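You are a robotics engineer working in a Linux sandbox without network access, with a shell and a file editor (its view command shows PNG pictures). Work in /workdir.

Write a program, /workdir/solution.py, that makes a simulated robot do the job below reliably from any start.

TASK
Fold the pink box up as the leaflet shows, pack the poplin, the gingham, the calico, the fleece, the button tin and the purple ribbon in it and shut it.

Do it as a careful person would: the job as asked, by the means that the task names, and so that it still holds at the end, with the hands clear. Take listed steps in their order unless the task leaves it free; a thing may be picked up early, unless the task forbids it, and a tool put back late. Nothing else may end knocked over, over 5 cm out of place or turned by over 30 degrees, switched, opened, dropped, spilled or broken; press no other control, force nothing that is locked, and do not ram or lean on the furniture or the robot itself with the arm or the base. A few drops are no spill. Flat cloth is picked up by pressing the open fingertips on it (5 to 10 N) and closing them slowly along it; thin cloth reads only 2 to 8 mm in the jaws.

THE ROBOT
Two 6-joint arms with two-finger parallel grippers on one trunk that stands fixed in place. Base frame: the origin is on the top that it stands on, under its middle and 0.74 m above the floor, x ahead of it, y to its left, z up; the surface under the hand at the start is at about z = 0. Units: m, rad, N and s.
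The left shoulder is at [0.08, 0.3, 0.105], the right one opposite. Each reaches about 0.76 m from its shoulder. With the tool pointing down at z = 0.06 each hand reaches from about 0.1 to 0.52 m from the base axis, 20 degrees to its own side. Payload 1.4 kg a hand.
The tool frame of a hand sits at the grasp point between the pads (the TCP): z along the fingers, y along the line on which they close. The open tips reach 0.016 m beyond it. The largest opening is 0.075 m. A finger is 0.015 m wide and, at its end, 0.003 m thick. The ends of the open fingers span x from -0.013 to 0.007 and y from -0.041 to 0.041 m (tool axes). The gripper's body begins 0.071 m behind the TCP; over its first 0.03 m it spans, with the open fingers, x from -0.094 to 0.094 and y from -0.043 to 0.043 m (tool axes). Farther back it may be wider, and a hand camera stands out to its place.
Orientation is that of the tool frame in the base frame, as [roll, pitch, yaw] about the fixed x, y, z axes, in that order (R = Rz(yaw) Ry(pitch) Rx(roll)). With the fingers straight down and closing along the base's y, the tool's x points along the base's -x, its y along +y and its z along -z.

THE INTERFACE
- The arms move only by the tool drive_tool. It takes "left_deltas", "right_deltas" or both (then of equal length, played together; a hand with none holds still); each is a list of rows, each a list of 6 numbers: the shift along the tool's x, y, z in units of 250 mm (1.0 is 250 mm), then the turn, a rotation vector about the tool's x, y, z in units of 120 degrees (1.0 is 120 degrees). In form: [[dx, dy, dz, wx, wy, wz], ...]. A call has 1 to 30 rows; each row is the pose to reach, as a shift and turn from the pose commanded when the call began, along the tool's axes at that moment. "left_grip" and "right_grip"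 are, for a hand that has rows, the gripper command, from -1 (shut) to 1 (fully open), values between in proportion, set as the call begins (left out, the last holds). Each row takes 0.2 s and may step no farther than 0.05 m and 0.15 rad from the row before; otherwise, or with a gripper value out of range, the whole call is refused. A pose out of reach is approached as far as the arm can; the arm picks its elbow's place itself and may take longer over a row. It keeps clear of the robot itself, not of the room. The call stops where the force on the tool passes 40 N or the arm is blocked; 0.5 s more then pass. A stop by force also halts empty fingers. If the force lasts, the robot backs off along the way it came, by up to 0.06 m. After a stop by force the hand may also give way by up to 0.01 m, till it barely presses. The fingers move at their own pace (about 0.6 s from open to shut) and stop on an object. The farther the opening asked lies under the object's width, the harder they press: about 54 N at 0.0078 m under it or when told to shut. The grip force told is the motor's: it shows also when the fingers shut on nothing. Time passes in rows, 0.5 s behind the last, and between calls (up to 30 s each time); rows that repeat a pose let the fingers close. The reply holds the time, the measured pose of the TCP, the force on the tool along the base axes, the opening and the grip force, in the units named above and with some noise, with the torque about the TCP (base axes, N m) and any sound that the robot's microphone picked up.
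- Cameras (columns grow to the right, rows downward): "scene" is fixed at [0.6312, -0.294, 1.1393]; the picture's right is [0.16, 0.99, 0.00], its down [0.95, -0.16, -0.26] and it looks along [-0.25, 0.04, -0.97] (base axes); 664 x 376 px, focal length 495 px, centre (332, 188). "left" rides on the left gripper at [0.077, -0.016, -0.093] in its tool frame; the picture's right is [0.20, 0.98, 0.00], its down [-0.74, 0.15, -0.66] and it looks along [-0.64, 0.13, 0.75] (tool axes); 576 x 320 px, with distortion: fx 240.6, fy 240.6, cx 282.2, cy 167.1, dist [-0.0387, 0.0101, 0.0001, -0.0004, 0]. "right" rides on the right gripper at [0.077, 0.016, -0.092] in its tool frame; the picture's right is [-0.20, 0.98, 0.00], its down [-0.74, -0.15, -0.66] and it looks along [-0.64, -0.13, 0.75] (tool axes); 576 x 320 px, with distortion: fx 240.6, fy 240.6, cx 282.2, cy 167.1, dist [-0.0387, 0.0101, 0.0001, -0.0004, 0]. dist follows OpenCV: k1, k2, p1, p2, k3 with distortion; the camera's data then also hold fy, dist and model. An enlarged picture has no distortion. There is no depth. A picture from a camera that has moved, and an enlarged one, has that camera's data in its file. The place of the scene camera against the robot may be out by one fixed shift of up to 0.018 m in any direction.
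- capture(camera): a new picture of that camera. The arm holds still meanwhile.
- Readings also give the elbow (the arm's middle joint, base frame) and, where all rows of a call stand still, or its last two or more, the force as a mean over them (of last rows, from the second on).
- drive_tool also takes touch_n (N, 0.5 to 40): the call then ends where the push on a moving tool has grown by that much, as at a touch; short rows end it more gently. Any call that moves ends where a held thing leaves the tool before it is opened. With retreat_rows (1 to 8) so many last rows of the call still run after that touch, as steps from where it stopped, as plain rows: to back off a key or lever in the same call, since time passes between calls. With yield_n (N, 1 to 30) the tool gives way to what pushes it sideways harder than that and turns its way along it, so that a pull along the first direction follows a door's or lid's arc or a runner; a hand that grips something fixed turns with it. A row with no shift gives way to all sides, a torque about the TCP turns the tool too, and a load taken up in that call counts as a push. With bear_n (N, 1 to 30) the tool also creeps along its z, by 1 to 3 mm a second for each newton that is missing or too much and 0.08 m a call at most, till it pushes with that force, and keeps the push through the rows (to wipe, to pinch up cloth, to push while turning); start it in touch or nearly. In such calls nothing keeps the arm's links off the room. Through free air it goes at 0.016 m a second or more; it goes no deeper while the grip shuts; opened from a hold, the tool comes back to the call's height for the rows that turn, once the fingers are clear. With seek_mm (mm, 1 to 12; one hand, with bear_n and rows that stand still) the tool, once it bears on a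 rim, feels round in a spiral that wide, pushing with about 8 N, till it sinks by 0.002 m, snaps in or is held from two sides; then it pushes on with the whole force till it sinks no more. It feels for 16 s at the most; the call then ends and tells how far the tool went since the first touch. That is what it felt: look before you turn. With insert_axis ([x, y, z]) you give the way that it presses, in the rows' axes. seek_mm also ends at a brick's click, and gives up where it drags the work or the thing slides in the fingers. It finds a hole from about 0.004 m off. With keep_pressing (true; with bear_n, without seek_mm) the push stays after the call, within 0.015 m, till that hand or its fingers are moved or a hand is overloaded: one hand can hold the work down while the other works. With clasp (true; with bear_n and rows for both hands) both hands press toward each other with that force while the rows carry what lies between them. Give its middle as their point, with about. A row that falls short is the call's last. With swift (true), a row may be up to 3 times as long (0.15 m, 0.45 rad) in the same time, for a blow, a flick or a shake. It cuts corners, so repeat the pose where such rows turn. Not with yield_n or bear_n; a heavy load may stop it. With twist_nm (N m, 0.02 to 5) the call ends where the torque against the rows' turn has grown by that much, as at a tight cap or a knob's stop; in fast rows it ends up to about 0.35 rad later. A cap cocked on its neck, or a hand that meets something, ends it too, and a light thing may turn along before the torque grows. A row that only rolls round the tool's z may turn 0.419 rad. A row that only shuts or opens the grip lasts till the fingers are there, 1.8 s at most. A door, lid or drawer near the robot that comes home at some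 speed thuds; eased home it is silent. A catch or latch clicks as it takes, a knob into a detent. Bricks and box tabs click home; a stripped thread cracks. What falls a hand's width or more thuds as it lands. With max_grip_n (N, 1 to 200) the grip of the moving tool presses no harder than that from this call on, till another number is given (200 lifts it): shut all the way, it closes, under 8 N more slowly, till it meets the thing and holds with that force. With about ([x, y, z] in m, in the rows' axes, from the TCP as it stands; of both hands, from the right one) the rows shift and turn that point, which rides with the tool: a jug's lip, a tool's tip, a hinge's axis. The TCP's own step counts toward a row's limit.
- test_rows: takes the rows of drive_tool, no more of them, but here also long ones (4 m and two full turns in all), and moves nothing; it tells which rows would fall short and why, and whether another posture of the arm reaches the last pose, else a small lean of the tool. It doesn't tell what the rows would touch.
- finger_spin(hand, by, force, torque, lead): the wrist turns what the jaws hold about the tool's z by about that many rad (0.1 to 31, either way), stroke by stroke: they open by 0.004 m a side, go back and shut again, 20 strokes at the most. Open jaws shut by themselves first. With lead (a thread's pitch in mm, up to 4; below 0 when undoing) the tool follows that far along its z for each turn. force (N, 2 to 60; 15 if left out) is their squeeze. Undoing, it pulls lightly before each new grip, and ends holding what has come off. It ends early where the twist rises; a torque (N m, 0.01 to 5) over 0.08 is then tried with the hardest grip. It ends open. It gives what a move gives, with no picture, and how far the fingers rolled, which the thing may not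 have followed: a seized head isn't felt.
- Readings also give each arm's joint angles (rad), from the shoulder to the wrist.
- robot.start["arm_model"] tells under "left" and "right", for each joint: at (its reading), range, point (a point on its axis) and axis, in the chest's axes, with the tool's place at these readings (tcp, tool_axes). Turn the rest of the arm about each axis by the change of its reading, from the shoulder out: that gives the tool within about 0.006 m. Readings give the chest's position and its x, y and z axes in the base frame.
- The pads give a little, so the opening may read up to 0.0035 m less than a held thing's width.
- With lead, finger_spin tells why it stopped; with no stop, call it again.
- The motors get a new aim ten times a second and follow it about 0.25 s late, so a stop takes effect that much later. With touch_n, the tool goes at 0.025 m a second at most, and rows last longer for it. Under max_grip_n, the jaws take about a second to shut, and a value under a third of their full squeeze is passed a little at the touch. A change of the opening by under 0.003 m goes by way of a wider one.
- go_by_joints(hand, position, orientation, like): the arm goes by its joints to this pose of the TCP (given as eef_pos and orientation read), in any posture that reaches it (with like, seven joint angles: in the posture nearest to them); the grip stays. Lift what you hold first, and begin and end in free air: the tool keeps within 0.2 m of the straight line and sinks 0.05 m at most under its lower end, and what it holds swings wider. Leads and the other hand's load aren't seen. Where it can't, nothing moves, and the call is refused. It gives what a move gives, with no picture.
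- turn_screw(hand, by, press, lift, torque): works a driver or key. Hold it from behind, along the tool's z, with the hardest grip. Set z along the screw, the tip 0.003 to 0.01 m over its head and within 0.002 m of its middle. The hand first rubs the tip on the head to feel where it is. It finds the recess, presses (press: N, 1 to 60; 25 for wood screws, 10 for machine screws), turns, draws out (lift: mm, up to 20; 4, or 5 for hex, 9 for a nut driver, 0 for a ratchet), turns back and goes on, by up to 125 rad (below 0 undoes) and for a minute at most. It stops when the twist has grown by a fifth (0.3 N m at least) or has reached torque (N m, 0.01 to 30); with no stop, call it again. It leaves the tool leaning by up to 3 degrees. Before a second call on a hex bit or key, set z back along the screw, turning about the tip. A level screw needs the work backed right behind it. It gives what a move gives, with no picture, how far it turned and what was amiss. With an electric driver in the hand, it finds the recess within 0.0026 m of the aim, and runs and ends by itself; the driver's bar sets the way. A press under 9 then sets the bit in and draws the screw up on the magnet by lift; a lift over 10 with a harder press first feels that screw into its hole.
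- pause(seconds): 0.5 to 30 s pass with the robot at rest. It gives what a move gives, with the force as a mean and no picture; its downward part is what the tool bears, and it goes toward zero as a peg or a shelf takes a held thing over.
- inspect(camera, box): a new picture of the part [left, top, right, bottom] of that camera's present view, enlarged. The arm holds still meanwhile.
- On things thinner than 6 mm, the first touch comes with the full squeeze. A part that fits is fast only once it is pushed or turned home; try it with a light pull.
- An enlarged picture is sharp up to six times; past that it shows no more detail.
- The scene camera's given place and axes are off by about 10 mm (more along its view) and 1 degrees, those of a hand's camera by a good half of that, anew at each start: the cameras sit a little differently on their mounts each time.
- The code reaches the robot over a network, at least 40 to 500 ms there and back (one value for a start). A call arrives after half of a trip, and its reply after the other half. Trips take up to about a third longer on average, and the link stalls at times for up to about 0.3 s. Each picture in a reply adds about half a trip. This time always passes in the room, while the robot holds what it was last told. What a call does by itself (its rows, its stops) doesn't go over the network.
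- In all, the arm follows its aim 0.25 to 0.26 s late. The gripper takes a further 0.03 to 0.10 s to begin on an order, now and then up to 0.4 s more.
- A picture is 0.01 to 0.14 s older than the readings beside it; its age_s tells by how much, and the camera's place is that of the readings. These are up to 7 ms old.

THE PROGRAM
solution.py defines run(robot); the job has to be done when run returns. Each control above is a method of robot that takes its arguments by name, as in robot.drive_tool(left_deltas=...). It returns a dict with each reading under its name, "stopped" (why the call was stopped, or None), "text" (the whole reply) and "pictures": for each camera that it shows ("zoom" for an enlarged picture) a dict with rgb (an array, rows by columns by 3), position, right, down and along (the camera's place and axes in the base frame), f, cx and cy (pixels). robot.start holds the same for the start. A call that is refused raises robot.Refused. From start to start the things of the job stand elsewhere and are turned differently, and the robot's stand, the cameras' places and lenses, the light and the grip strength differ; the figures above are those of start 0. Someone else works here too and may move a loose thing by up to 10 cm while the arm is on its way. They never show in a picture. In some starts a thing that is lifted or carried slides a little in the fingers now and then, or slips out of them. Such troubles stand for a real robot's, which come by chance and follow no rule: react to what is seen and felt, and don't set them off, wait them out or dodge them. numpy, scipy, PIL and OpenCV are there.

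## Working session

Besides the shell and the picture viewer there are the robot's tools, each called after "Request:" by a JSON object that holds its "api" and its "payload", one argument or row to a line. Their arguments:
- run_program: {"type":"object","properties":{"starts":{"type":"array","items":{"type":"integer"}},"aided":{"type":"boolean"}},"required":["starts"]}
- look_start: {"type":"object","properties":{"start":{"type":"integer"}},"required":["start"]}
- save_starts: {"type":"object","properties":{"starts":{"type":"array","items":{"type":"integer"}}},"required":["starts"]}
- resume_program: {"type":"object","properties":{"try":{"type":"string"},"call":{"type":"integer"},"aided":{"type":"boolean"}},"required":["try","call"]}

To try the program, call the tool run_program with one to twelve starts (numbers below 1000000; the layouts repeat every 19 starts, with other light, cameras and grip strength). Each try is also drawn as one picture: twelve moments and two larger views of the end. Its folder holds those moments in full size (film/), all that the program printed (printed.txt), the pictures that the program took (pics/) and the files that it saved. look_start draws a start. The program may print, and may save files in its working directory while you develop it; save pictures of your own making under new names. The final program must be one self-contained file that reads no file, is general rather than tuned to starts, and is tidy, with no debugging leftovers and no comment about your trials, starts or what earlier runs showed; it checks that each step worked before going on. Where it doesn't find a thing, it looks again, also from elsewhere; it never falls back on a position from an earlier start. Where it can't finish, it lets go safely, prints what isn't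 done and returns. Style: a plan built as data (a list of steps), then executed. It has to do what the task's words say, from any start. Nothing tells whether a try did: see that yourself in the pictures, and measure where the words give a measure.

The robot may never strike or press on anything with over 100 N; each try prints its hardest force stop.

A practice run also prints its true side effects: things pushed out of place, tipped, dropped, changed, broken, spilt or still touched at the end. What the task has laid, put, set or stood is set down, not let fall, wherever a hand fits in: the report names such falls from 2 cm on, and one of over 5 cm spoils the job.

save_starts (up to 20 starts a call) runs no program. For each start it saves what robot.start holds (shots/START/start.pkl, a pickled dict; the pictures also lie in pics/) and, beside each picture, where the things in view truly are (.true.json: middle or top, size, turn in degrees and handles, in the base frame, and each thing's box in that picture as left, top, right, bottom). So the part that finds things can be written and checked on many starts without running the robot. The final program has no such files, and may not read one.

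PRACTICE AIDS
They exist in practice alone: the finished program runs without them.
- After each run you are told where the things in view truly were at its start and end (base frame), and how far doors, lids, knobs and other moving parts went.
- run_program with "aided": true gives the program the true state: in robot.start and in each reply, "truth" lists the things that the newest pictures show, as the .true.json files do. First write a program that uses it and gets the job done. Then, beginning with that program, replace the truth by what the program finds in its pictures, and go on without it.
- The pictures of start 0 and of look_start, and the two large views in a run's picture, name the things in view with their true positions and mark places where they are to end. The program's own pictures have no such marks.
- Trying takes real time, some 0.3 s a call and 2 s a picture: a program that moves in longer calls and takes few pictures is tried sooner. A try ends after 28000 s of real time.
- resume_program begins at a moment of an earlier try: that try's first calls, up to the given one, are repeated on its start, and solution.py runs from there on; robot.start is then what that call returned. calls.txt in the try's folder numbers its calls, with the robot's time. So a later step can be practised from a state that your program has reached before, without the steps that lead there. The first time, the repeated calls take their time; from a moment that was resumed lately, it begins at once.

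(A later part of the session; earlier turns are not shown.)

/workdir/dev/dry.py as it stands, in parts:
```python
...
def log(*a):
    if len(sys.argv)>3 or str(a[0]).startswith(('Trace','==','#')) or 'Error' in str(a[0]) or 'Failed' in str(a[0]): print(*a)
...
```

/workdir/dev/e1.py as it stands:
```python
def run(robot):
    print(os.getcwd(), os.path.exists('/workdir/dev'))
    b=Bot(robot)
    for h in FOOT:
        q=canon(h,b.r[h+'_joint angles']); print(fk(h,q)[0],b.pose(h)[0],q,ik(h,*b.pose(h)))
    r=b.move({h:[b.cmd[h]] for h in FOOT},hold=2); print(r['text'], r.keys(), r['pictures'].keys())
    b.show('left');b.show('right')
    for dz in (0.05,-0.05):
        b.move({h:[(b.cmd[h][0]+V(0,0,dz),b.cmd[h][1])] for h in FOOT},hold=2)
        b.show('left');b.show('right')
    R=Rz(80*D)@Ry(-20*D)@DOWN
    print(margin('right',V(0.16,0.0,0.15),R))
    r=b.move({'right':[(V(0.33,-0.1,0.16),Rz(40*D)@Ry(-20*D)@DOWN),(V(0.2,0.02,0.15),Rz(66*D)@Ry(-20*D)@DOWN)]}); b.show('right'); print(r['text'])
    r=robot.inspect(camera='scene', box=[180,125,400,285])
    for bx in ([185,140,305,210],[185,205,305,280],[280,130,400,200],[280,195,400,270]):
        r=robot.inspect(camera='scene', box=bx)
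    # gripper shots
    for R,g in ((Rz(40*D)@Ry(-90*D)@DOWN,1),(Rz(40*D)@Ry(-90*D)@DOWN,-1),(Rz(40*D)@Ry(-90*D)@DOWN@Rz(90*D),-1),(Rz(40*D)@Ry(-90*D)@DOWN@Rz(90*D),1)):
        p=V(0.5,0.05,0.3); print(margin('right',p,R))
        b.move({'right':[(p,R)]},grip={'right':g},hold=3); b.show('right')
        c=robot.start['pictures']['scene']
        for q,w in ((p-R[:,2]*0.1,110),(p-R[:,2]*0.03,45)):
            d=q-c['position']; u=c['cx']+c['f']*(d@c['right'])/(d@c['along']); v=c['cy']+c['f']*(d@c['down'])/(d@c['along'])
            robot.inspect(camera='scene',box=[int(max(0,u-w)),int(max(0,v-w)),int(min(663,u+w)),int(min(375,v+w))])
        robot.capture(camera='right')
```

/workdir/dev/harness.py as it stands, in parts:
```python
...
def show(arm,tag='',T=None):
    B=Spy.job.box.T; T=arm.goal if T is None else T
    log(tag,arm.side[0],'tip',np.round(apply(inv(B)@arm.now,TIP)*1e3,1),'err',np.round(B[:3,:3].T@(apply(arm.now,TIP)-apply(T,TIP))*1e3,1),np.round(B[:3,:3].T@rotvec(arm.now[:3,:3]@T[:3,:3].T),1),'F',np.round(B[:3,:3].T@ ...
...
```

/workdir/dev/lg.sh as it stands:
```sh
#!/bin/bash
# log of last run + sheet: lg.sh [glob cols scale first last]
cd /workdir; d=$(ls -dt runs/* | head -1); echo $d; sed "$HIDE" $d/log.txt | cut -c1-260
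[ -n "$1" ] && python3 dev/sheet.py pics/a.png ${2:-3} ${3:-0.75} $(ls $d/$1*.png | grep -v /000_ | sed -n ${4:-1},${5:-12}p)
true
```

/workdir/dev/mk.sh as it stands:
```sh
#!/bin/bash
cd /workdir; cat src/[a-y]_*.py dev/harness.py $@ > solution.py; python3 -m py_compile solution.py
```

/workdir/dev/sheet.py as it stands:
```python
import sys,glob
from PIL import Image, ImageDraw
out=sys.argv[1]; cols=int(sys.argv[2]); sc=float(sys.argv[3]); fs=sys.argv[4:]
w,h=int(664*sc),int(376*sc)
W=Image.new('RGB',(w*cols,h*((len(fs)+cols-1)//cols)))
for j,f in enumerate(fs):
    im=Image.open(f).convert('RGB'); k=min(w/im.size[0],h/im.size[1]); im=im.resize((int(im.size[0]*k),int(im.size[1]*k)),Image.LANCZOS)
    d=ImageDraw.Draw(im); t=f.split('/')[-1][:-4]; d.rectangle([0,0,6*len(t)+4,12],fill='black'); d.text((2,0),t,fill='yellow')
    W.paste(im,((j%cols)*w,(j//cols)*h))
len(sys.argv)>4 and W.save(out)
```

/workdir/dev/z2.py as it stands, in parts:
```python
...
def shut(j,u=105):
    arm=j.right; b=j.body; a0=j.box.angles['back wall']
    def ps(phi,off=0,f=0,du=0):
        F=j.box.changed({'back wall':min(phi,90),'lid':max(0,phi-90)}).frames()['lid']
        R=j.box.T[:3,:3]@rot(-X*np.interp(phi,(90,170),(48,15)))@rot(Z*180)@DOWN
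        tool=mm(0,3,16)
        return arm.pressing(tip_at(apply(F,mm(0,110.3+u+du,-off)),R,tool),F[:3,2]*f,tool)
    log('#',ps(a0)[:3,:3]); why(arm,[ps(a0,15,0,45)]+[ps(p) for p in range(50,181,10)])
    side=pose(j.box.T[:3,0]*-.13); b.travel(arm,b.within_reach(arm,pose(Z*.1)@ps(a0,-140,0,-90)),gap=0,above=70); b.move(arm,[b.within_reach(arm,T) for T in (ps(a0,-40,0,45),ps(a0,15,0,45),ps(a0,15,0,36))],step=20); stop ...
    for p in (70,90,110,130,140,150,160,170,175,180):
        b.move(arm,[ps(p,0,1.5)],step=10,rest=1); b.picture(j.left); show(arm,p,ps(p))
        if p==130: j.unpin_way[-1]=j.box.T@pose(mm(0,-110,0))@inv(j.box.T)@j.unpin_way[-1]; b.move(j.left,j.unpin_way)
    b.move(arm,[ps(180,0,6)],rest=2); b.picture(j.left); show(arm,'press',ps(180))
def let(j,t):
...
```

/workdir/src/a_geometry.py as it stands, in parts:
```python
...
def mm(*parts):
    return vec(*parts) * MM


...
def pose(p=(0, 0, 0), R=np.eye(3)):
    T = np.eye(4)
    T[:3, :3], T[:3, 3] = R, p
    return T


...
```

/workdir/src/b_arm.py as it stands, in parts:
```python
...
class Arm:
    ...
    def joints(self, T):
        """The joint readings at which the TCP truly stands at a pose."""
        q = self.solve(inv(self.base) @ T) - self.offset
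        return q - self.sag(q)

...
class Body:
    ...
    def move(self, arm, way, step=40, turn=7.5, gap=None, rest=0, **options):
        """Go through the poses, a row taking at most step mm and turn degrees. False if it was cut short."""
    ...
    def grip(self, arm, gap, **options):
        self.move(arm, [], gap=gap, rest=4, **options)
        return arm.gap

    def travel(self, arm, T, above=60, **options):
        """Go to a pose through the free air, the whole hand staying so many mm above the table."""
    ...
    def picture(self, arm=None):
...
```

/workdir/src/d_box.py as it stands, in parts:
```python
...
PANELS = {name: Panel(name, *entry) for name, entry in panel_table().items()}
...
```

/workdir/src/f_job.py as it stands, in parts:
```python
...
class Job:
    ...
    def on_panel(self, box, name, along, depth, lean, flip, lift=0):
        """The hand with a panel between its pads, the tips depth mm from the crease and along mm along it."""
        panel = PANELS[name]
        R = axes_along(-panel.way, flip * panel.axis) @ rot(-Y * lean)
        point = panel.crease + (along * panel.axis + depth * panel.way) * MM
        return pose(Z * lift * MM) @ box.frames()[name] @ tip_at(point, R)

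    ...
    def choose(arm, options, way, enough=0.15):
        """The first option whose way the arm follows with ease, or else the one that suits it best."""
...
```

```bash
cd /workdir && HIDE='s/ \(FW\|WT\|IW\|.FE\|.S\)[0-9]\S*//g' dev/lg.sh 'pics/*left' 4 0.55 1 20
```

```text
runs/038_start15
resumed 037_start15/state_907.7_0.2614.pkl 907.7
# bw 1
shut r tip [-99.2  18.6  17.9] err [ 1.8 -1.4  1.4] [-0.2 -0.2 -0.1] F [1.1 1.  0.1] M [-0.05  0.    0.01] gap 2.1 T[[0.359, -0.308, 0.002] 129.0 0] LBE83 RBE88 BW10 LW89
tipped r tip [-99.8  75.5  57.7] err [1.1 1.9 2.5] [ 0.8 -0.2 -0.3] F [1.5 1.1 4.2] M [ 0.15 -0.05 -0.03] gap 2.1 T[[0.319, -0.341, 0.071] 129.0 75] LBE89 BW75 LW89
held r tip [-99.8  75.5  57.7] err [1.1 1.9 2.5] [ 0.8 -0.2 -0.3] F [1.5 1.1 4.2] M [ 0.15 -0.05 -0.03] gap 2.1 T[[0.319, -0.341, 0.071] 129.0 75] LBE89 BW75 LW89
after 10 T[[0.359, -0.311, 0.002] 129.0 0] LBE87 BW36 LW89
 fit 477 E[[ 358.48 -312.45   -0.07] 129.7 322] LBE87~3 RBE88~3 BW35 LW89~3 RW89~3 FL92~3 | T[[0.359, -0.311, 0.002] 129.0 0] LBE87 BW36 LW89
== done 37 bw call 478 t 938.5
== done 38 fix call 479 t 939.5
# carry (0, 1)
shut r tip [-102.1  -21.6   19.3] err [-1.2 -1.6  1.8] [-0.1  0.2 -0. ] F [-0.8 -1.2  0.7] M [ 0.12 -0.04 -0.03] gap 2.1 T[[0.358, -0.311, 0.002] 129.0 0] LBE87 BW36 LW89
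 fit 489 E[[ 351.77 -170.88   -0.07] 155.1 295] LBE87~3 RBE88~3 BW36 LW89~3 RW90~2 FL92~3 | T[[0.352, -0.169, 0.002] 155.0 0] LBE87 BW36 LW89
== done 39 carry call 490 t 953.3
# [[-0.91  0.28  0.31]
 [ 0.42  0.61  0.67]
 [-0.    0.74 -0.67]]
# why [(0.04, 4), (0.21, 4), (0.22, 4), (0.27, 4), (0.35, 4), (0.45, 4), (0.5, 4), (0.54, 4), (0.57, 4), (0.59, 4), (0.6, 4), (0.6, 4), (0.61, 4), (0.61, 4), (0.68, 4)]
# stop 35 [-0.8   0.81  1.06  0.96  0.58  1.18] [ 0.35  0.74 -0.57]
70 r tip [  1.9 123.1 135.1] err [ 1.9 -1.1  1.3] [-0.9 -0.1  0.2] F [ 0.1  0.6 -0.3] M [ 0.02 -0.02  0.01] gap 0.0 T[[0.348, -0.18, 0.011] 155.0 7] LID4 LW89 RW88 FL88
90 r tip [ -0.   73.9 144.1] err [-0.  -1.2  1.2] [-1.2 -0.3  0.2] F [-0.   1.3  0.3] M [-0.01  0.04  0.04] gap 0.0 T[[0.347, -0.183, 0.036] 155.0 29] BW64 LID3 RW88 FL88
110 r tip [  0.1  38.2 140.2] err [ 0.  -1.2  2.7] [-1.   0.3  0.2] F [0.2 1.2 0.9] M [-0.03  0.01 -0.01] gap 0.0 T[[0.347, -0.182, 0.039] 155.0 32] RBE89 BW87 LID4 FL88
130 r tip [ -1.4   9.3 134.9] err [-1.4  1.5 14.9] [-2.2  1.  -0.5] F [0.3 5.7 7.4] M [ 0.03 -0.09  0.06] gap 0.0 T[[0.353, -0.174, 0.043] 155.0 36] LBE100 RBE101 BW91 LID20
140 r tip [  1.4  -5.7 105.2] err [ 1.4 -0.5 -2.2] [-0.  -0.3 -0.1] F [ 0.4  0.7 -0.6] M [ 0.   -0.01  0.02] gap 0.0 T[[0.43, -0.043, 0.002] 155.0 0] BW57 LID8 LW89 RW88 FL84
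150 r tip [  0.3 -15.9  91.1] err [ 0.3 -0.1 -1.7] [-0.   0.1 -0. ] F [ 0.4  0.7 -0.3] M [-0.   -0.04  0.03] gap 0.0 T[[0.437, -0.035, 0.002] 155.0 0] BW58 LID8 RW88 FL84
160 r tip [ -0.  -22.7  74.6] err [-0.   1.  -1.9] [ 0.  -0.1  0.1] F [ 0.5  0.9 -0. ] M [ 0.02  0.01 -0.01] gap 0.0 T[[0.444, -0.025, 0.002] 155.0 0] BW57 LID8 RW88 FL84
170 r tip [ -2.  -27.1  60.6] err [-2.   1.5  1.4] [-0.5  0.4 -0.6] F [-0.3  1.   1.5] M [-0.1  -0.01 -0.06] gap 0.0 T[[0.463, 0.002, 0.002] 153.0 0] BW49 LID8 RW88 FL95
175 r tip [  0.2 -27.5  51.1] err [0.2 2.5 1. ] [ 0.3 -0.2 -0.5] F [-0.   0.9  0.7] M [-0.08  0.01 -0.03] gap 0.0 T[[0.473, 0.016, 0.002] 152.0 0] RBE88 LID7 RW88 FL95
180 r tip [  0.6 -27.6  40.1] err [ 0.6  2.9 -0.8] [ 0.4 -0.3 -0.2] F [-0.2  0.3  0.6] M [-0.04 -0.06 -0.03] gap 0.0 T[[0.481, 0.028, 0.003] 152.0 1] RBE88 LID6 RW88 FL93
press r tip [  1.9 -18.9  27.8] err [  1.9  11.6 -13.1] [ 3.3 -0.8 -0.5] F [-0.3  0.2  0.6] M [-0.07 -0.02 -0.02] gap 0.0 T[[0.484, 0.035, 0.009] 152.0 6] RBE88 LID6 RW88 FL92
== done 40 shut call 531 t 1003.3
free T[[0.484, 0.036, 0.005] 152.0 3] RBE88 BW39 LID6 FL89
30 s T[[0.484, 0.036, 0.005] 152.0 3] RBE88 BW39 LID6 FL89
== done 41 let call 541 t 1041.5
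```

View /workdir/pics/a.png

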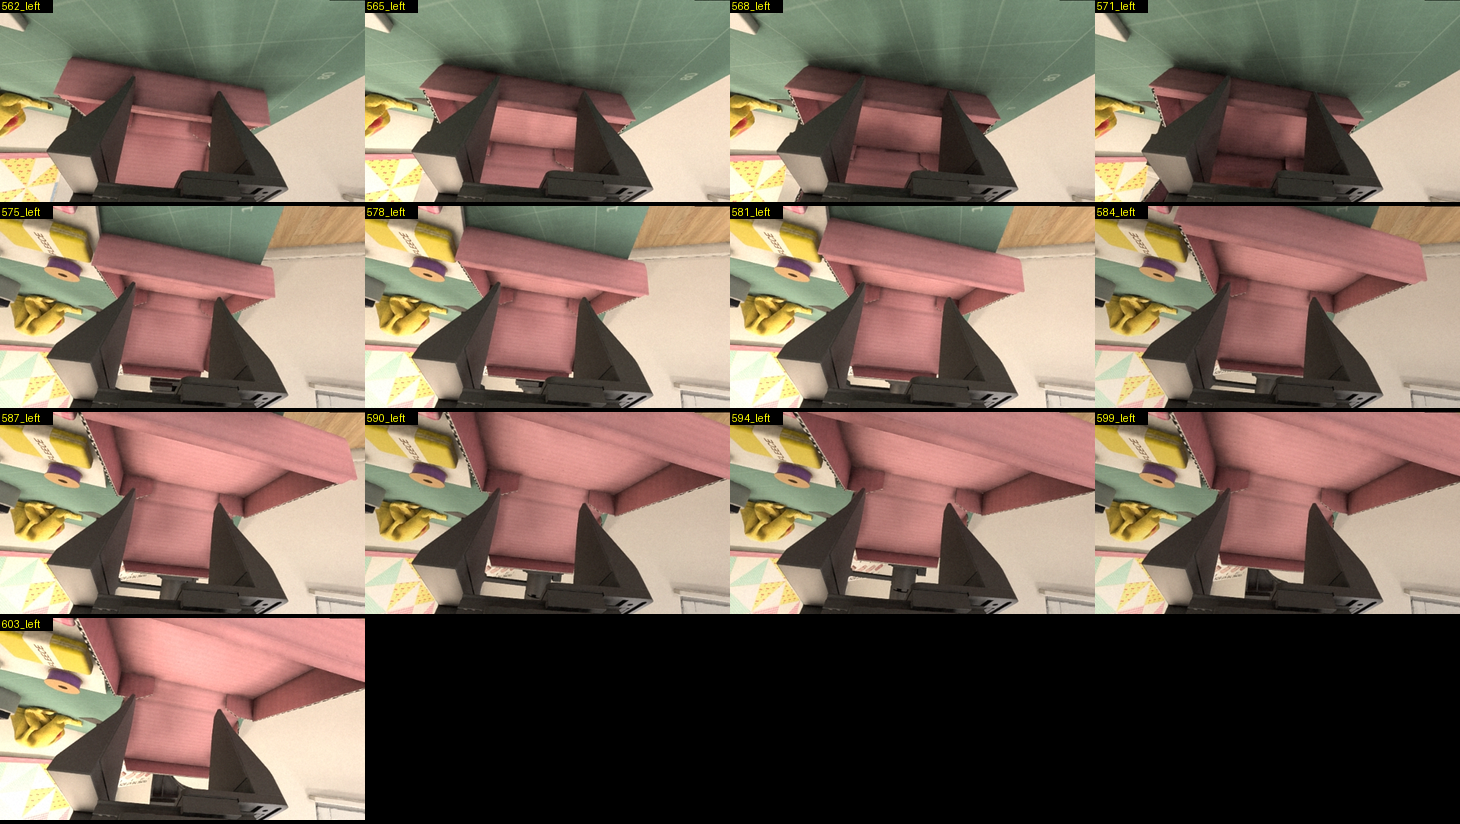

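```bash
cd /workdir && cat >> dev/z2.py <<'E'
def stop_front(j):
    arm=j.left; b=j.body; name='right side'; s=PANELS[name].axis[1]
    at=lambda o,d: j.on_panel(j.box,name,-(25+(d-20)*.5)*s,d,-o[0]*o[1]*s,o[1])
    o=j.choose(arm,[(30,1),(30,-1)],lambda o:[at(o,70),at(o,20)]); log('# stop',o,arm.joints(at(o,20)),at(o,20)[:3,0])
    b.travel(arm,at(o,70),gap=24); b.move(arm,[at(o,20)],step=15,rest=1); b.grip(arm,0); show(arm,'hold'); j.unpin_way=[at(o,20)]*3+[at(o,60),at(o,90)]
E
sed -i 's/if p==130: j.unpin_way.*/if p==150: b.move(j.left,j.unpin_way+[pose(-.08*j.box.T[:3,1])@j.unpin_way[-1]],gap=14)/' dev/z2.py
dev/mk.sh dev/y[1-6].py dev/z[12].py && python3 dev/dry.py 038 490 | tail -3
```

```text
# stop (30, 1) [-1.    0.58  1.41  0.83  0.49  0.97] [ 0.33  0.8  -0.5 ]
== done 40 shut call 531 t 996.5
== done 41 let call 541 t 1031.3
```

Request:
{"api": "resume_program", "payload": {
  "try": "038_start15",
  "call": 490,
  "aided": true
}}

```text
start 15: the program ran to its end; ended at 1043 s after 51 calls; force stops 0; side effects: kit box lid is still touched; picture: runs/039_start15/film.png
truly, at the start (base frame, m): pink box middle [0.313, -0.298, 0.002], turned 84.0 degrees; poplin middle [0.279, 0.215, 0.016], turned -35.0 degrees; gingham middle [0.367, 0.146, 0.016], turned -40.0 degrees; calico middle [0.231, 0.153, 0.016], turned -41.0 degrees; fleece middle [0.32, 0.084, 0.016], turned -36.0 degrees; button tin middle [0.189, 0.087, 0.017], turned -38.0 degrees; purple ribbon middle [0.268, 0.026, 0.017], turned -38.0 degrees; pink box front wall middle [0.404, -0.308, 0.002], turned to -0.0 degrees (shut 90.0, open 0.0); pink box wall top middle [0.426, -0.311, 0.002], turned to -0.0 degrees (shut 90.0, open 0.0); pink box inner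 wall middle [0.448, -0.313, 0.002], turned to 0.0 degrees (shut 90.0, open 0.0); pink box right front ear middle [0.418, -0.188, 0.002], turned to 0.0 degrees (shut 90.0, open 0.0); pink box left front ear middle [0.391, -0.429, 0.002], turned to 0.0 degrees (shut 90.0, open 0.0); pink box right side middle [0.326, -0.178, 0.002], turned to 0.0 degrees (shut 90.0, open 0.0); pink box left side middle [0.299, -0.418, 0.002], turned to 0.0 degrees (shut 90.0, open 0.0); pink box back wall middle [0.222, -0.288, 0.002], turned to -0.0 degrees (shut 90.0, open 0.0); pink box right back ear middle [0.236, -0.168, 0.002], turned to 0.0 degrees (shut 90.0, open 0.0)
truly, at the end (base frame, m): pink box middle [0.397, -0.046, 0.033], turned -169.0 degrees; poplin middle [0.275, 0.224, 0.016], turned -40.0 degrees; pink box inside top [0.397, -0.047, 0.035], turned -169.0 degrees; gingham middle [0.356, 0.147, 0.016], turned -45.0 degrees; button tin middle [0.175, 0.103, 0.017], turned -42.0 degrees; purple ribbon middle [0.249, 0.037, 0.017], turned -43.0 degrees; pink box right back ear middle [0.331, -0.115, 0.079], turned to 88.8 degrees (shut 90.0, open 0.0); pink box right lid wing middle [0.313, -0.126, 0.173], turned to 71.6 degrees (shut 90.0, open 0.0); pink box back wall middle [0.411, -0.113, 0.08], turned to 59.8 degrees (shut 90.0, open 0.0); pink box lid middle [0.415, -0.121, 0.166], turned to 2.4 degrees (shut 90.0, open 0.0); pink box wall top middle [0.382, 0.031, 0.042], turned to 81.9 degrees (shut 90.0, open 0.0); pink box right side middle [0.297, -0.057, 0.054], turned to 91.9 degrees (shut 90.0, open 0.0); pink box inner wall middle [0.384, 0.02, 0.027], turned to 96.9 degrees (shut 90.0, open 0.0); pink box front wall middle [0.383, 0.026, 0.023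], turned to 89.3 degrees (shut 90.0, open 0.0); pink box lid flap middle [0.416, -0.112, 0.237], turned to 74.2 degrees (shut 90.0, open 0.0); pink box left back ear middle [0.485, -0.087, 0.074], turned to 88.3 degrees (shut 90.0, open 0.0)
truly, parts that move: pink box front wall turns from 90 (shut) to 0 (open) degrees: -0 at the start, -0 to 89.3 on the way, 89.3 at the end; pink box wall top turns from 90 (shut) to 0 (open) degrees: -0 at the start, -0 to 81.9 on the way, 81.9 at the end; pink box inner wall turns from 90 (shut) to 0 (open) degrees: 0 at the start, 0 to 97 on the way, 96.9 at the end; pink box right front ear turns from 90 (shut) to 0 (open) degrees: 0 at the start, 0 to 0 on the way, 0 at the end; pink box left front ear turns from 90 (shut) to 0 (open) degrees: 0 at the start, 0 to 0 on the way, 0 at the end; pink box right side turns from 90 (shut) to 0 (open) degrees: 0 at the start, 0 to 92 on the way, 91.9 at the end; pink box left side turns from 90 (shut) to 0 (open) degrees: 0 at the start, 0 to 92 on the way, 92 at the end; pink box back wall turns from 90 (shut) to 0 (open) degrees: -0 at the start, -0 to 90.8 on the way, 59.8 at the end
```

```bash
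cd /workdir && HIDE='s/ \(FW\|WT\|IW\|.FE\|.S\)[0-9]\S*//g;/^#/d;/^ \[/d' dev/lg.sh 'pics/*left' 4 0.55 1 20
```

```text
runs/039_start15
resumed 038_start15/state_953.3_0.446.pkl 953.3
hold l tip [ 97.8 -24.5  24.2] err [-2.1  0.5  2.7] [ 0.5  0.8 -0.2] F [ 0.8 -0.1  1.5] M [-0.11  0.43  0.04] gap 2.3 T[[0.356, -0.172, 0.002] 155.0 0] RBE88 RW88 FL88
70 r tip [  2.2 123.9 132.9] err [ 2.2 -0.3 -0.9] [-0.5 -0.4  0.1] F [-0.2  0.7 -0.5] M [-0.02 -0.03 -0.  ] gap 0.0 T[[0.356, -0.172, 0.002] 155.0 0] RBE89 LID5 RW88 FL88
90 r tip [ -0.9  74.4 141.8] err [-0.9 -0.7 -1.2] [-0.3  0.1  0.2] F [-0.2  0.5 -0.2] M [ 0.01  0.03 -0.02] gap 0.0 T[[0.356, -0.172, 0.002] 155.0 0] RBE89 LID7 RW88 FL88
110 r tip [ -4.3  44.4 139.7] err [-4.3  4.9  2.2] [ 0.2  1.3 -0.7] F [-1.3  4.4  2.1] M [ 0.02 -0.    0.04] gap 0.0 T[[0.362, -0.168, 0.002] 155.0 0] RBE90 LID12 RW89 FL88
130 r tip [ -3.2  33.4 110. ] err [ -3.2  25.6 -10.1] [ 6.   0.6 -1.2] F [-1.7  8.6  1.4] M [ 0.03 -0.04  0.06] gap 0.0 T[[0.376, -0.154, 0.002] 158.0 0] RBE90 BW91 LID12 RW90 FL88
140 r tip [ -3.2  32.5 109.1] err [-3.2 37.7  1.6] [ 7.4  1.8 -1.7] F [-1.1 13.4 10.2] M [ 0.22 -0.06  0.06] gap 0.0 T[[0.377, -0.154, 0.002] 158.0 0] RBE90 BW91 LID12 RW90 FL88
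150 r tip [-0.2 34.8 88.1] err [-0.2 50.6 -4.7] [10.5  1.1 -1. ] F [-1.8 13.2  8.4] M [ 0.26 -0.01  0.07] gap 0.0 T[[0.378, -0.152, 0.002] 159.0 1] RBE91 BW91 LID12 RW90 FL88
160 r tip [ -1.1 -24.2  77.5] err [-1.1 -0.5  0.9] [-0.4  0.2 -0.2] F [-0.1  0.6  0.4] M [-0.02 -0.08  0.02] gap 0.0 T[[0.39, -0.064, 0.006] -175.0 2] RBE89 BW85 LID5 RW72 FL74
170 r tip [ -1.7 -26.3  57. ] err [-1.7  2.4 -2.1] [ 0.3  0.1 -0.3] F [0.1 1.  0.1] M [-0.03 -0.01 -0.  ] gap 0.0 T[[0.394, -0.056, 0.005] -171.0 2] RBE89 BW87 LID6 RW72
175 r tip [ -1.5 -28.   50.6] err [-1.5  1.9  0.5] [ 0.   0.2 -0.2] F [-0.4  0.7  0.6] M [-0.04 -0.04  0.03] gap 0.0 T[[0.395, -0.054, 0.005] -170.0 2] RBE89 BW87 LID6 RW72
180 r tip [ -0.9 -27.4  39.6] err [-1.   3.1 -1.3] [ 0.4  0.2 -0.4] F [-0.3  0.7  0.6] M [-0.06 -0.07  0.02] gap 0.0 T[[0.396, -0.053, 0.005] -169.0 2] RBE89 BW87 LID5 RW72
press r tip [  0.8 -19.2  28.5] err [  0.8  11.2 -12.4] [ 3.  -0.4 -0.7] F [-0.6  0.1  0.6] M [-0.06 -0.06 -0.  ] gap 0.0 T[[0.397, -0.052, 0.005] -169.0 2] RBE89 BW86 LID5 RW72
== done 40 shut call 531 t 1004.9
free T[[0.396, -0.047, 0.033] -169.0 23] LBE88 RBE89 BW60 LID2 RW72 FL74
30 s T[[0.397, -0.046, 0.033] -169.0 23] LBE88 RBE89 BW60 LID2 RW72 FL74
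== done 41 let call 541 t 1043.1
```

View /workdir/pics/a.png

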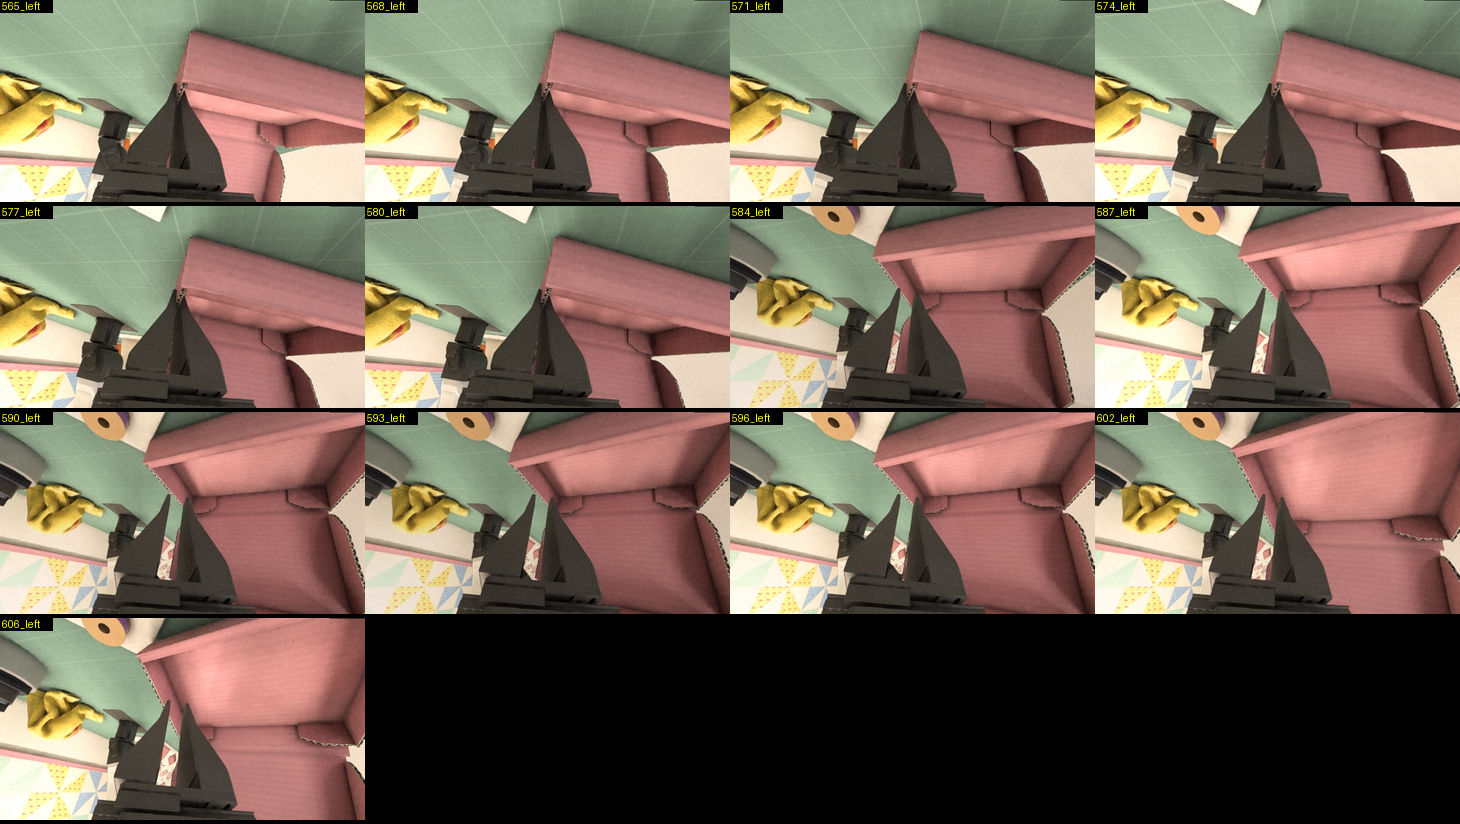

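```bash
cd /workdir && python3 - <<'E'
import sys; sys.path.insert(0,'/workdir/dev'); from ed import sub
f='/workdir/dev/z2.py'
sub(f,"-(25+(d-20)*.5)*s,d,","-(38+(d-20)*.8)*s,d+4,"); sub(f,"[(30,1),(30,-1)]","[(42,1),(42,-1)]")
sub(f,"(70,90,110,130,140,150,160,170,175,180)","(70,90,105,120,130,140,150,160,170,175,180)")
sub(f,"b.move(arm,[ps(p,0,1.5)]","b.move(arm,[ps(p,0,1.5,-8*(p>110))]"); sub(f,"show(arm,p,ps(p))","show(arm,p,ps(p,0,0,-8*(p>110)))")
sub(f,"if p==150","if p==120"); sub(f,"ps(180,0,6)","ps(180,0,6,-8)")
E
dev/mk.sh dev/y[1-6].py dev/z[12].py && python3 dev/dry.py 038 490 | tail -3
```

```text
# stop (42, 1) [-0.9   0.48  1.63  0.64  0.69  1.01] [ 0.27  0.7  -0.67]
== done 40 shut call 535 t 999.6
== done 41 let call 545 t 1034.4
```

Request:
{"api": "resume_program", "payload": {
  "try": "038_start15",
  "call": 490,
  "aided": true
}}

```text
start 15: the program ran to its end; ended at 1047 s after 55 calls; force stops 0; side effects: none; picture: runs/040_start15/film.png
truly, at the start (base frame, m): pink box middle [0.313, -0.298, 0.002], turned 84.0 degrees; poplin middle [0.279, 0.215, 0.016], turned -35.0 degrees; gingham middle [0.367, 0.146, 0.016], turned -40.0 degrees; calico middle [0.231, 0.153, 0.016], turned -41.0 degrees; fleece middle [0.32, 0.084, 0.016], turned -36.0 degrees; button tin middle [0.189, 0.087, 0.017], turned -38.0 degrees; purple ribbon middle [0.268, 0.026, 0.017], turned -38.0 degrees; pink box front wall middle [0.404, -0.308, 0.002], turned to -0.0 degrees (shut 90.0, open 0.0); pink box wall top middle [0.426, -0.311, 0.002], turned to -0.0 degrees (shut 90.0, open 0.0); pink box inner wall middle [0.448, -0.313, 0.002], turned to 0.0 degrees (shut 90.0, open 0.0); pink box right front ear middle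 [0.418, -0.188, 0.002], turned to 0.0 degrees (shut 90.0, open 0.0); pink box left front ear middle [0.391, -0.429, 0.002], turned to 0.0 degrees (shut 90.0, open 0.0); pink box right side middle [0.326, -0.178, 0.002], turned to 0.0 degrees (shut 90.0, open 0.0); pink box left side middle [0.299, -0.418, 0.002], turned to 0.0 degrees (shut 90.0, open 0.0); pink box back wall middle [0.222, -0.288, 0.002], turned to -0.0 degrees (shut 90.0, open 0.0); pink box right back ear middle [0.236, -0.168, 0.002], turned to 0.0 degrees (shut 90.0, open 0.0)
truly, at the end (base frame, m): pink box middle [0.432, -0.04, 0.002], turned 155.0 degrees; pink box inside top [0.432, -0.042, 0.003], turned 155.0 degrees; calico middle [0.231, 0.153, 0.016], turned -41.0 degrees; fleece middle [0.32, 0.084, 0.016], turned -36.0 degrees; button tin middle [0.189, 0.087, 0.017], turned -38.0 degrees; purple ribbon middle [0.268, 0.026, 0.017], turned -38.0 degrees; pink box lid middle [0.385, -0.139, 0.091], turned to 48.1 degrees (shut 90.0, open 0.0); pink box lid flap middle [0.389, -0.132, 0.159], turned to 89.0 degrees (shut 90.0, open 0.0); pink box right side middle [0.341, 0.003, 0.021], turned to 91.9 degrees (shut 90.0, open 0.0); pink box right lid wing middle [0.303, -0.085, 0.095], turned to 88.4 degrees (shut 90.0, open 0.0); pink box back wall middle [0.395, -0.119, 0.013], turned to 36.1 degrees (shut 90.0, open 0.0); pink box left lid wing middle [0.479, -0.168, 0.095], turned to 89.2 degrees (shut 90.0, open 0.0); pink box wall top middle [0.462, 0.022, 0.041], turned to 81.9 degrees (shut 90.0, open 0.0); pink box right back ear middle [0.332, -0.068, 0.02], turned to 88.3 degrees (shut 90.0, open 0.0); pink box inner wall middle [0.46, 0.018, 0.022], turned to 96.9 degrees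 (shut 90.0, open 0.0); pink box front wall middle [0.463, 0.025, 0.021], turned to 89.3 degrees (shut 90.0, open 0.0)
truly, parts that move: pink box front wall turns from 90 (shut) to 0 (open) degrees: -0 at the start, -0 to 89.3 on the way, 89.3 at the end; pink box wall top turns from 90 (shut) to 0 (open) degrees: -0 at the start, -0 to 81.9 on the way, 81.9 at the end; pink box inner wall turns from 90 (shut) to 0 (open) degrees: 0 at the start, 0 to 97 on the way, 96.9 at the end; pink box right front ear turns from 90 (shut) to 0 (open) degrees: 0 at the start, 0 to 0 on the way, 0 at the end; pink box left front ear turns from 90 (shut) to 0 (open) degrees: 0 at the start, 0 to 89.5 on the way, 89.5 at the end; pink box right side turns from 90 (shut) to 0 (open) degrees: 0 at the start, 0 to 92 on the way, 91.9 at the end; pink box left side turns from 90 (shut) to 0 (open) degrees: 0 at the start, 0 to 92 on the way, 92 at the end; pink box back wall turns from 90 (shut) to 0 (open) degrees: -0 at the start, -0 to 59 on the way, 36.1 at the end
```

```bash
cd /workdir && HIDE='s/ \(FW\|WT\|IW\|.FE\|.S\)[0-9]\S*//g;/^#/d;/^ \[/d' dev/lg.sh 'pics/*left' 4 0.55 1 20
```

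```text
runs/040_start15
resumed 038_start15/state_953.3_0.446.pkl 953.3
hold l tip [ 96.2 -38.2  28.5] err [-3.5 -0.2  3.1] [ 0.4  0.9 -0.3] F [0.4 0.  0.8] M [-0.07  0.22  0.06] gap 2.1 T[[0.357, -0.173, 0.003] 154.0 1] RBE88 RW88 FL88
70 r tip [  0.4 123.6 133.2] err [ 0.4 -0.6 -0.6] [-0.3 -0.5  0.1] F [-0.2  0.5 -0.9] M [ 0.01 -0.   -0.01] gap 0.0 T[[0.357, -0.173, 0.003] 154.0 1] LID5 LW89 RW88 FL88
90 r tip [  0.3  75.1 143. ] err [ 0.3 -0.   0. ] [-0.2 -0.2 -0. ] F [-1.1  1.4 -0.1] M [ 0.04 -0.02 -0.02] gap 0.0 T[[0.357, -0.173, 0.003] 154.0 1] LID7 LW89 RW88 FL88
105 r tip [ -0.1  48.3 139.6] err [-0.1  0.1 -0.4] [-0.7  0.  -0.1] F [-0.5  1.8 -0.2] M [-0.01 -0.04 -0.01] gap 0.0 T[[0.358, -0.173, 0.003] 154.0 1] LID14 LW89 RW88 FL88
120 r tip [ -0.2  25.8 129.1] err [-0.2 -1.1  5.9] [-1.2  0.4 -0.2] F [0.7 2.4 2.5] M [ 0.01 -0.07 -0.02] gap 0.0 T[[0.359, -0.172, 0.003] 154.0 1] LID27 LW89 RW88 FL88
130 r tip [ -0.1  11.6 112.6] err [-0.1 -1.4 -1.3] [-0.3 -0.   0.1] F [ 0.5  0.8 -0.5] M [-0.01 -0.03  0.02] gap 0.0 T[[0.412, -0.066, 0.002] 154.0 0] BW56 LID12 LW89 RW88 FL88
140 r tip [  0.3   0.6 101.6] err [ 0.3 -0.4 -0.7] [-0.4 -0.1  0.1] F [ 0.5  0.9 -0.3] M [ 0.   -0.01  0.02] gap 0.0 T[[0.417, -0.06, 0.002] 155.0 0] RBE88 BW58 LID13 LW89 RW88 FL88
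150 r tip [-0.5 -8.4 87.4] err [-0.5  0.5 -1.4] [ 0.1 -0.3  0.2] F [ 0.   0.2 -0.1] M [-0.    0.01 -0.02] gap 0.0 T[[0.424, -0.051, 0.002] 155.0 0] RBE88 BW59 LID13 LW89 RW88 FL88
160 r tip [ -0.3 -16.5  77.1] err [-0.3 -0.3  3.3] [-0.8  0.2  0.1] F [0.3 1.2 1.6] M [-0.08 -0.02  0.02] gap 0.0 T[[0.431, -0.042, 0.002] 155.0 0] RBE88 BW58 LID13 LW89 RW88 FL89
170 r tip [ -0.9 -27.5  78.2] err [-0.9 -6.8 20.4] [-3.8  0.5 -0.1] F [0.4 3.8 8.5] M [-0.16 -0.05 -0.03] gap 0.0 T[[0.432, -0.041, 0.002] 155.0 0] RBE88 BW56 LID22 LW89 RW88 FL89
175 r tip [ -0.9 -28.3  72.5] err [-0.9 -6.4 23.2] [-3.9  0.4 -0.1] F [0.2 3.7 9.8] M [-0.21  0.02 -0.02] gap 0.0 T[[0.432, -0.041, 0.002] 155.0 0] LBE88 RBE88 BW40 LID41 LW89 RW88 FL89
180 r tip [ -0.5 -26.5  51.4] err [-0.5 -4.  10.5] [-2.1 -0.1 -0. ] F [1.3 1.7 5.4] M [-0.15  0.24 -0.05] gap 0.0 T[[0.429, -0.047, 0.031] 155.0 24] RBE88 BW28 LID82 RW88 FL89
press r tip [ -1.1 -24.5  48.5] err [-1.1  6.   7.5] [-1.3  0.3 -0.2] F [0.3 1.6 9.3] M [-0.13  0.25  0.01] gap 0.0 T[[0.429, -0.047, 0.031] 155.0 24] RBE88 BW24 LID86 RW88 FL89
== done 40 shut call 535 t 1008.6
free T[[0.432, -0.04, 0.002] 155.0 0] RBE88 BW36 LID48 LW89 RW88 FL89
30 s T[[0.432, -0.04, 0.002] 155.0 0] RBE88 BW36 LID48 LW89 RW88 FL89
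== done 41 let call 545 t 1046.9
```

View /workdir/pics/a.png

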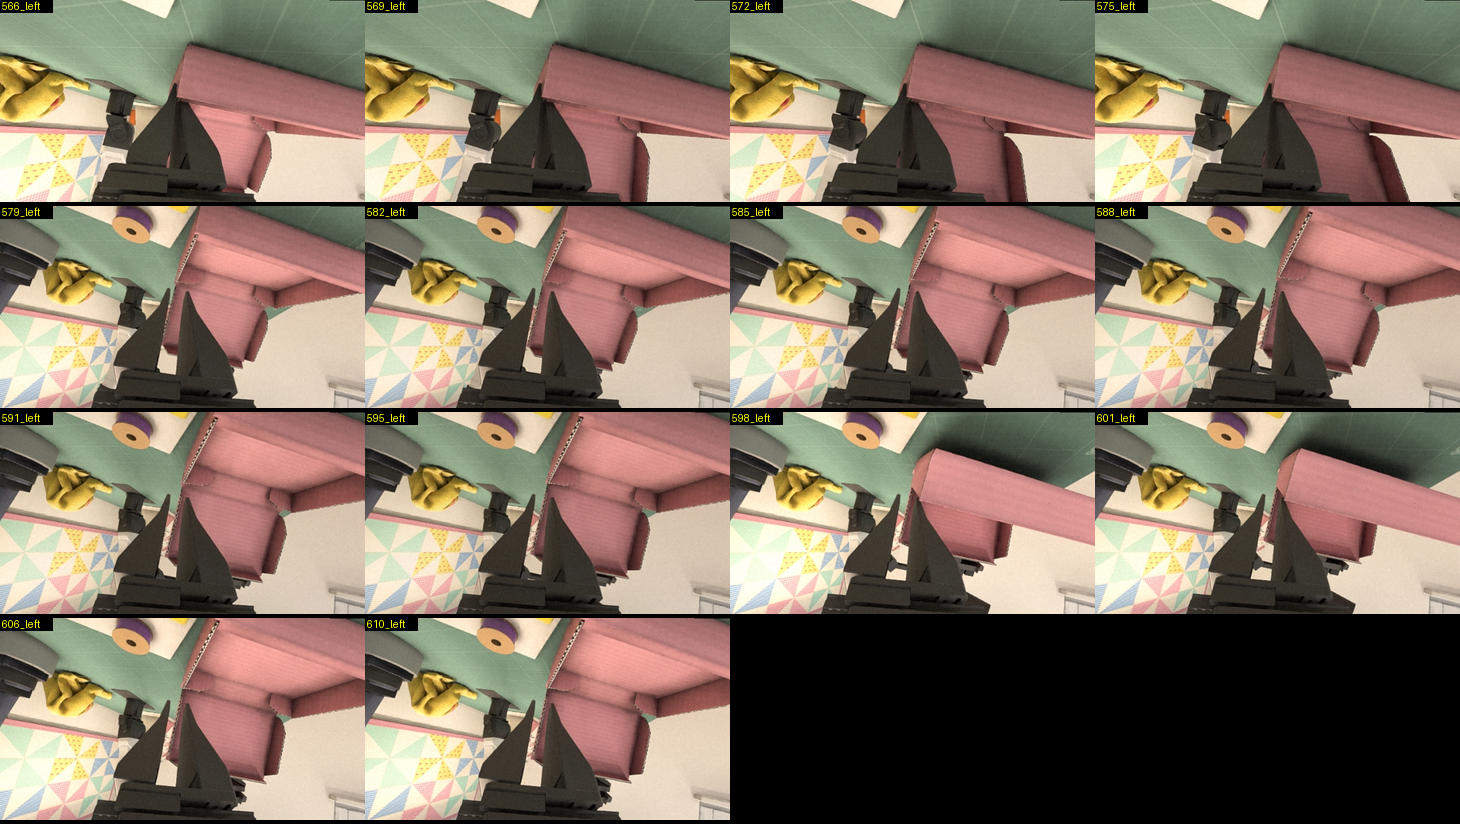

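```bash
cd /workdir && python3 - <<'E'
import sys; sys.path.insert(0,'/workdir/dev'); from ed import sub
f='/workdir/dev/z2.py'
sub(f,"if p==120: b.move(j.left,j.unpin_way+[pose(-.08*j.box.T[:3,1])@j.unpin_way[-1]],gap=14)","""if p==130:
            b.grip(j.left,12); b.picture(j.left); show(arm,'opened',ps(p,0,0,-8)); G=j.left.goal
            b.move(j.left,[pose(j.box.T[:3,:3]@mm(0,y,z))@G for y,z in ((-8,24),(-70,50))],step=15); b.picture(j.left); show(arm,'left',ps(p,0,0,-8))""")
sub(f,"(70,90,105,120,130,","(90,120,130,"); sub(f,"ps(a0+10)]","ps(a0+10),ps(60),ps(75)]")
E
dev/mk.sh dev/y[1-6].py dev/z[12].py && python3 dev/dry.py 038 490 | tail -1
```

```text
== done 41 let call 544 t 1033.7
```

Request:
{"api": "resume_program", "payload": {
  "try": "038_start15",
  "call": 490,
  "aided": true
}}

```text
start 15: the program ran to its end; ended at 1046 s after 54 calls; force stops 0; side effects: none; picture: runs/041_start15/film.png
truly, at the start (base frame, m): pink box middle [0.313, -0.298, 0.002], turned 84.0 degrees; poplin middle [0.279, 0.215, 0.016], turned -35.0 degrees; gingham middle [0.367, 0.146, 0.016], turned -40.0 degrees; calico middle [0.231, 0.153, 0.016], turned -41.0 degrees; fleece middle [0.32, 0.084, 0.016], turned -36.0 degrees; button tin middle [0.189, 0.087, 0.017], turned -38.0 degrees; purple ribbon middle [0.268, 0.026, 0.017], turned -38.0 degrees; pink box front wall middle [0.404, -0.308, 0.002], turned to -0.0 degrees (shut 90.0, open 0.0); pink box wall top middle [0.426, -0.311, 0.002], turned to -0.0 degrees (shut 90.0, open 0.0); pink box inner wall middle [0.448, -0.313, 0.002], turned to 0.0 degrees (shut 90.0, open 0.0); pink box right front ear middle [0.418, -0.188, 0.002], turned to 0.0 degrees (shut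 90.0, open 0.0); pink box left front ear middle [0.391, -0.429, 0.002], turned to 0.0 degrees (shut 90.0, open 0.0); pink box right side middle [0.326, -0.178, 0.002], turned to 0.0 degrees (shut 90.0, open 0.0); pink box left side middle [0.299, -0.418, 0.002], turned to 0.0 degrees (shut 90.0, open 0.0); pink box back wall middle [0.222, -0.288, 0.002], turned to -0.0 degrees (shut 90.0, open 0.0); pink box right back ear middle [0.236, -0.168, 0.002], turned to 0.0 degrees (shut 90.0, open 0.0)
truly, at the end (base frame, m): pink box middle [0.426, -0.048, 0.002], turned 155.0 degrees; poplin middle [0.279, 0.215, 0.016], turned -35.0 degrees; pink box inside top [0.425, -0.05, 0.003], turned 155.0 degrees; gingham middle [0.367, 0.146, 0.016], turned -40.0 degrees; button tin middle [0.189, 0.087, 0.017], turned -38.0 degrees; purple ribbon middle [0.268, 0.026, 0.017], turned -38.0 degrees; pink box lid middle [0.378, -0.15, 0.089], turned to 50.2 degrees (shut 90.0, open 0.0); pink box lid flap middle [0.381, -0.144, 0.157], turned to 88.9 degrees (shut 90.0, open 0.0); pink box right side middle [0.335, -0.005, 0.021], turned to 91.9 degrees (shut 90.0, open 0.0); pink box right lid wing middle [0.296, -0.096, 0.093], turned to 88.0 degrees (shut 90.0, open 0.0); pink box right back ear middle [0.326, -0.077, 0.02], turned to 88.3 degrees (shut 90.0, open 0.0); pink box back wall middle [0.388, -0.128, 0.012], turned to 32.5 degrees (shut 90.0, open 0.0); pink box left lid wing middle [0.472, -0.179, 0.093], turned to 88.7 degrees (shut 90.0, open 0.0); pink box wall top middle [0.456, 0.014, 0.041], turned to 81.9 degrees (shut 90.0, open 0.0); pink box left back ear middle [0.467, -0.145, 0.02], turned to 87.1 degrees (shut 90.0, open 0.0); pink box inner wall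 middle [0.454, 0.01, 0.022], turned to 96.9 degrees (shut 90.0, open 0.0)
truly, parts that move: pink box front wall turns from 90 (shut) to 0 (open) degrees: -0 at the start, -0 to 89.3 on the way, 89.3 at the end; pink box wall top turns from 90 (shut) to 0 (open) degrees: -0 at the start, -0 to 81.9 on the way, 81.9 at the end; pink box inner wall turns from 90 (shut) to 0 (open) degrees: 0 at the start, 0 to 97 on the way, 96.9 at the end; pink box right front ear turns from 90 (shut) to 0 (open) degrees: 0 at the start, 0 to 0 on the way, 0 at the end; pink box left front ear turns from 90 (shut) to 0 (open) degrees: 0 at the start, 0 to 89.5 on the way, 89.5 at the end; pink box right side turns from 90 (shut) to 0 (open) degrees: 0 at the start, 0 to 92 on the way, 91.9 at the end; pink box left side turns from 90 (shut) to 0 (open) degrees: 0 at the start, 0 to 92 on the way, 92 at the end; pink box back wall turns from 90 (shut) to 0 (open) degrees: -0 at the start, -0 to 60.6 on the way, 32.5 at the end
```

```bash
cd /workdir && HIDE='s/ \(FW\|WT\|IW\|.FE\|.S\)[0-9]\S*//g;/^#/d;/^ \[/d' dev/lg.sh 'pics/*left' 5 0.42 1 20
```

```text
runs/041_start15
resumed 038_start15/state_953.3_0.446.pkl 953.3
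hold l tip [ 97.  -37.8  29. ] err [-2.7  0.2  3.5] [ 0.4  0.7 -0.2] F [ 0.8 -0.1  1.5] M [-0.07  0.29  0.05] gap 2.1 T[[0.356, -0.172, 0.002] 154.0 0] RBE88 RW88 FL88
90 r tip [ -0.6  75.4 141.6] err [-0.6  0.2 -1.3] [-0.   0.   0.1] F [-0.6  1.3 -0.1] M [ 0.03 -0.06 -0.01] gap 0.0 T[[0.357, -0.173, 0.002] 154.0 0] LID7 LW89 RW88 FL88
120 r tip [ -0.2  27.8 127.2] err [-0.2  0.9  4. ] [-1.5  0.3 -0.4] F [-0.3  2.6  2.3] M [-0.02 -0.01  0.03] gap 0.0 T[[0.358, -0.171, 0.002] 154.0 0] LID26 LW89 RW88 FL88
130 r tip [ -5.4  18.4 126.5] err [-5.4  5.4 12.6] [-1.4  1.8 -1.1] F [-0.5  7.1  8.1] M [ 0.01 -0.06  0.04] gap 0.0 T[[0.367, -0.165, 0.002] 155.0 0] LID26 LW89 RW88 FL89
opened r tip [ -1.1  13.3 118.5] err [-1.2  0.3  4.6] [-0.8  0.7  0.1] F [-0.3  0.8  1.5] M [ 0.02 -0.01  0.04] gap 0.0 T[[0.405, -0.077, 0.002] 155.0 0] LBE88 RBE88 BW61 LID12 LW89 RW88 FL89
left r tip [ -1.   13.3 118.2] err [-1.   0.3  4.3] [-0.8  0.7  0.1] F [-0.5  0.7  0.9] M [ 0.02 -0.04  0.  ] gap 0.0 T[[0.407, -0.072, 0.003] 153.0 1] RBE88 BW58 LID12 LW89 RW88 FL89
140 r tip [  0.3   0.3 100.5] err [ 0.3 -0.6 -1.8] [-0.4 -0.3  0.2] F [-0.1  0.5 -0.1] M [-0.06 -0.04 -0.01] gap 0.0 T[[0.414, -0.064, 0.002] 154.0 0] RBE88 BW59 LID13 LW89 RW88 FL89
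150 r tip [-0.7 -8.4 87.5] err [-0.7  0.5 -1.4] [-0.   0.1  0.2] F [ 0.6  0.6 -0.5] M [-0.05 -0.01  0.02] gap 0.0 T[[0.421, -0.055, 0.002] 155.0 0] LBE88 RBE88 BW60 LID13 LW89 RW88 FL89
160 r tip [ -0.8 -16.3  79.6] err [-0.8 -0.1  5.8] [-1.1  0.2  0.1] F [0.3 1.8 3.2] M [-0.08 -0.04 -0.02] gap 0.0 T[[0.425, -0.05, 0.002] 155.0 0] LBE88 RBE88 BW59 LID16 LW89 RW88 FL89
170 r tip [ -1.5 -28.9  80.1] err [-1.5 -8.2 22.4] [-4.4  0.8 -0.2] F [0.3 3.  9.4] M [-0.14 -0.1  -0.  ] gap 0.0 T[[0.426, -0.049, 0.002] 155.0 0] LBE88 RBE88 BW57 LID25 LW89 RW88 FL89
175 r tip [ -1.1 -30.6  68.4] err [-1.1 -8.6 19.1] [-3.9  0.2 -0.2] F [1.  2.  7.2] M [-0.15  0.09  0.02] gap 0.0 T[[0.426, -0.05, 0.012] 155.0 8] LBE88 RBE88 BW40 LID58 LW89 RW88 FL89
180 r tip [ -1.  -26.9  53.9] err [-1.  -4.4 13. ] [-2.5  0.2 -0.1] F [0.2 1.7 6.1] M [-0.09  0.11 -0.02] gap 0.0 T[[0.423, -0.055, 0.031] 155.0 25] LBE87 RBE88 BW33 LID82 LW89 RW88 FL89
press r tip [ -1.  -23.   48.4] err [-1.   7.5  7.5] [-0.9  0.2 -0.2] F [0.8 2.2 8.8] M [-0.15  0.25 -0.03] gap 0.0 T[[0.424, -0.053, 0.027] 155.0 21] RBE88 BW21 LID90 LW89 RW88 FL89
== done 40 shut call 534 t 1007.6
free T[[0.426, -0.048, 0.002] 155.0 0] RBE88 BW32 LID50 LW89 RW88 FL89
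30 s T[[0.426, -0.048, 0.002] 155.0 0] RBE88 BW32 LID50 LW89 RW88 FL89
== done 41 let call 544 t 1045.8
```

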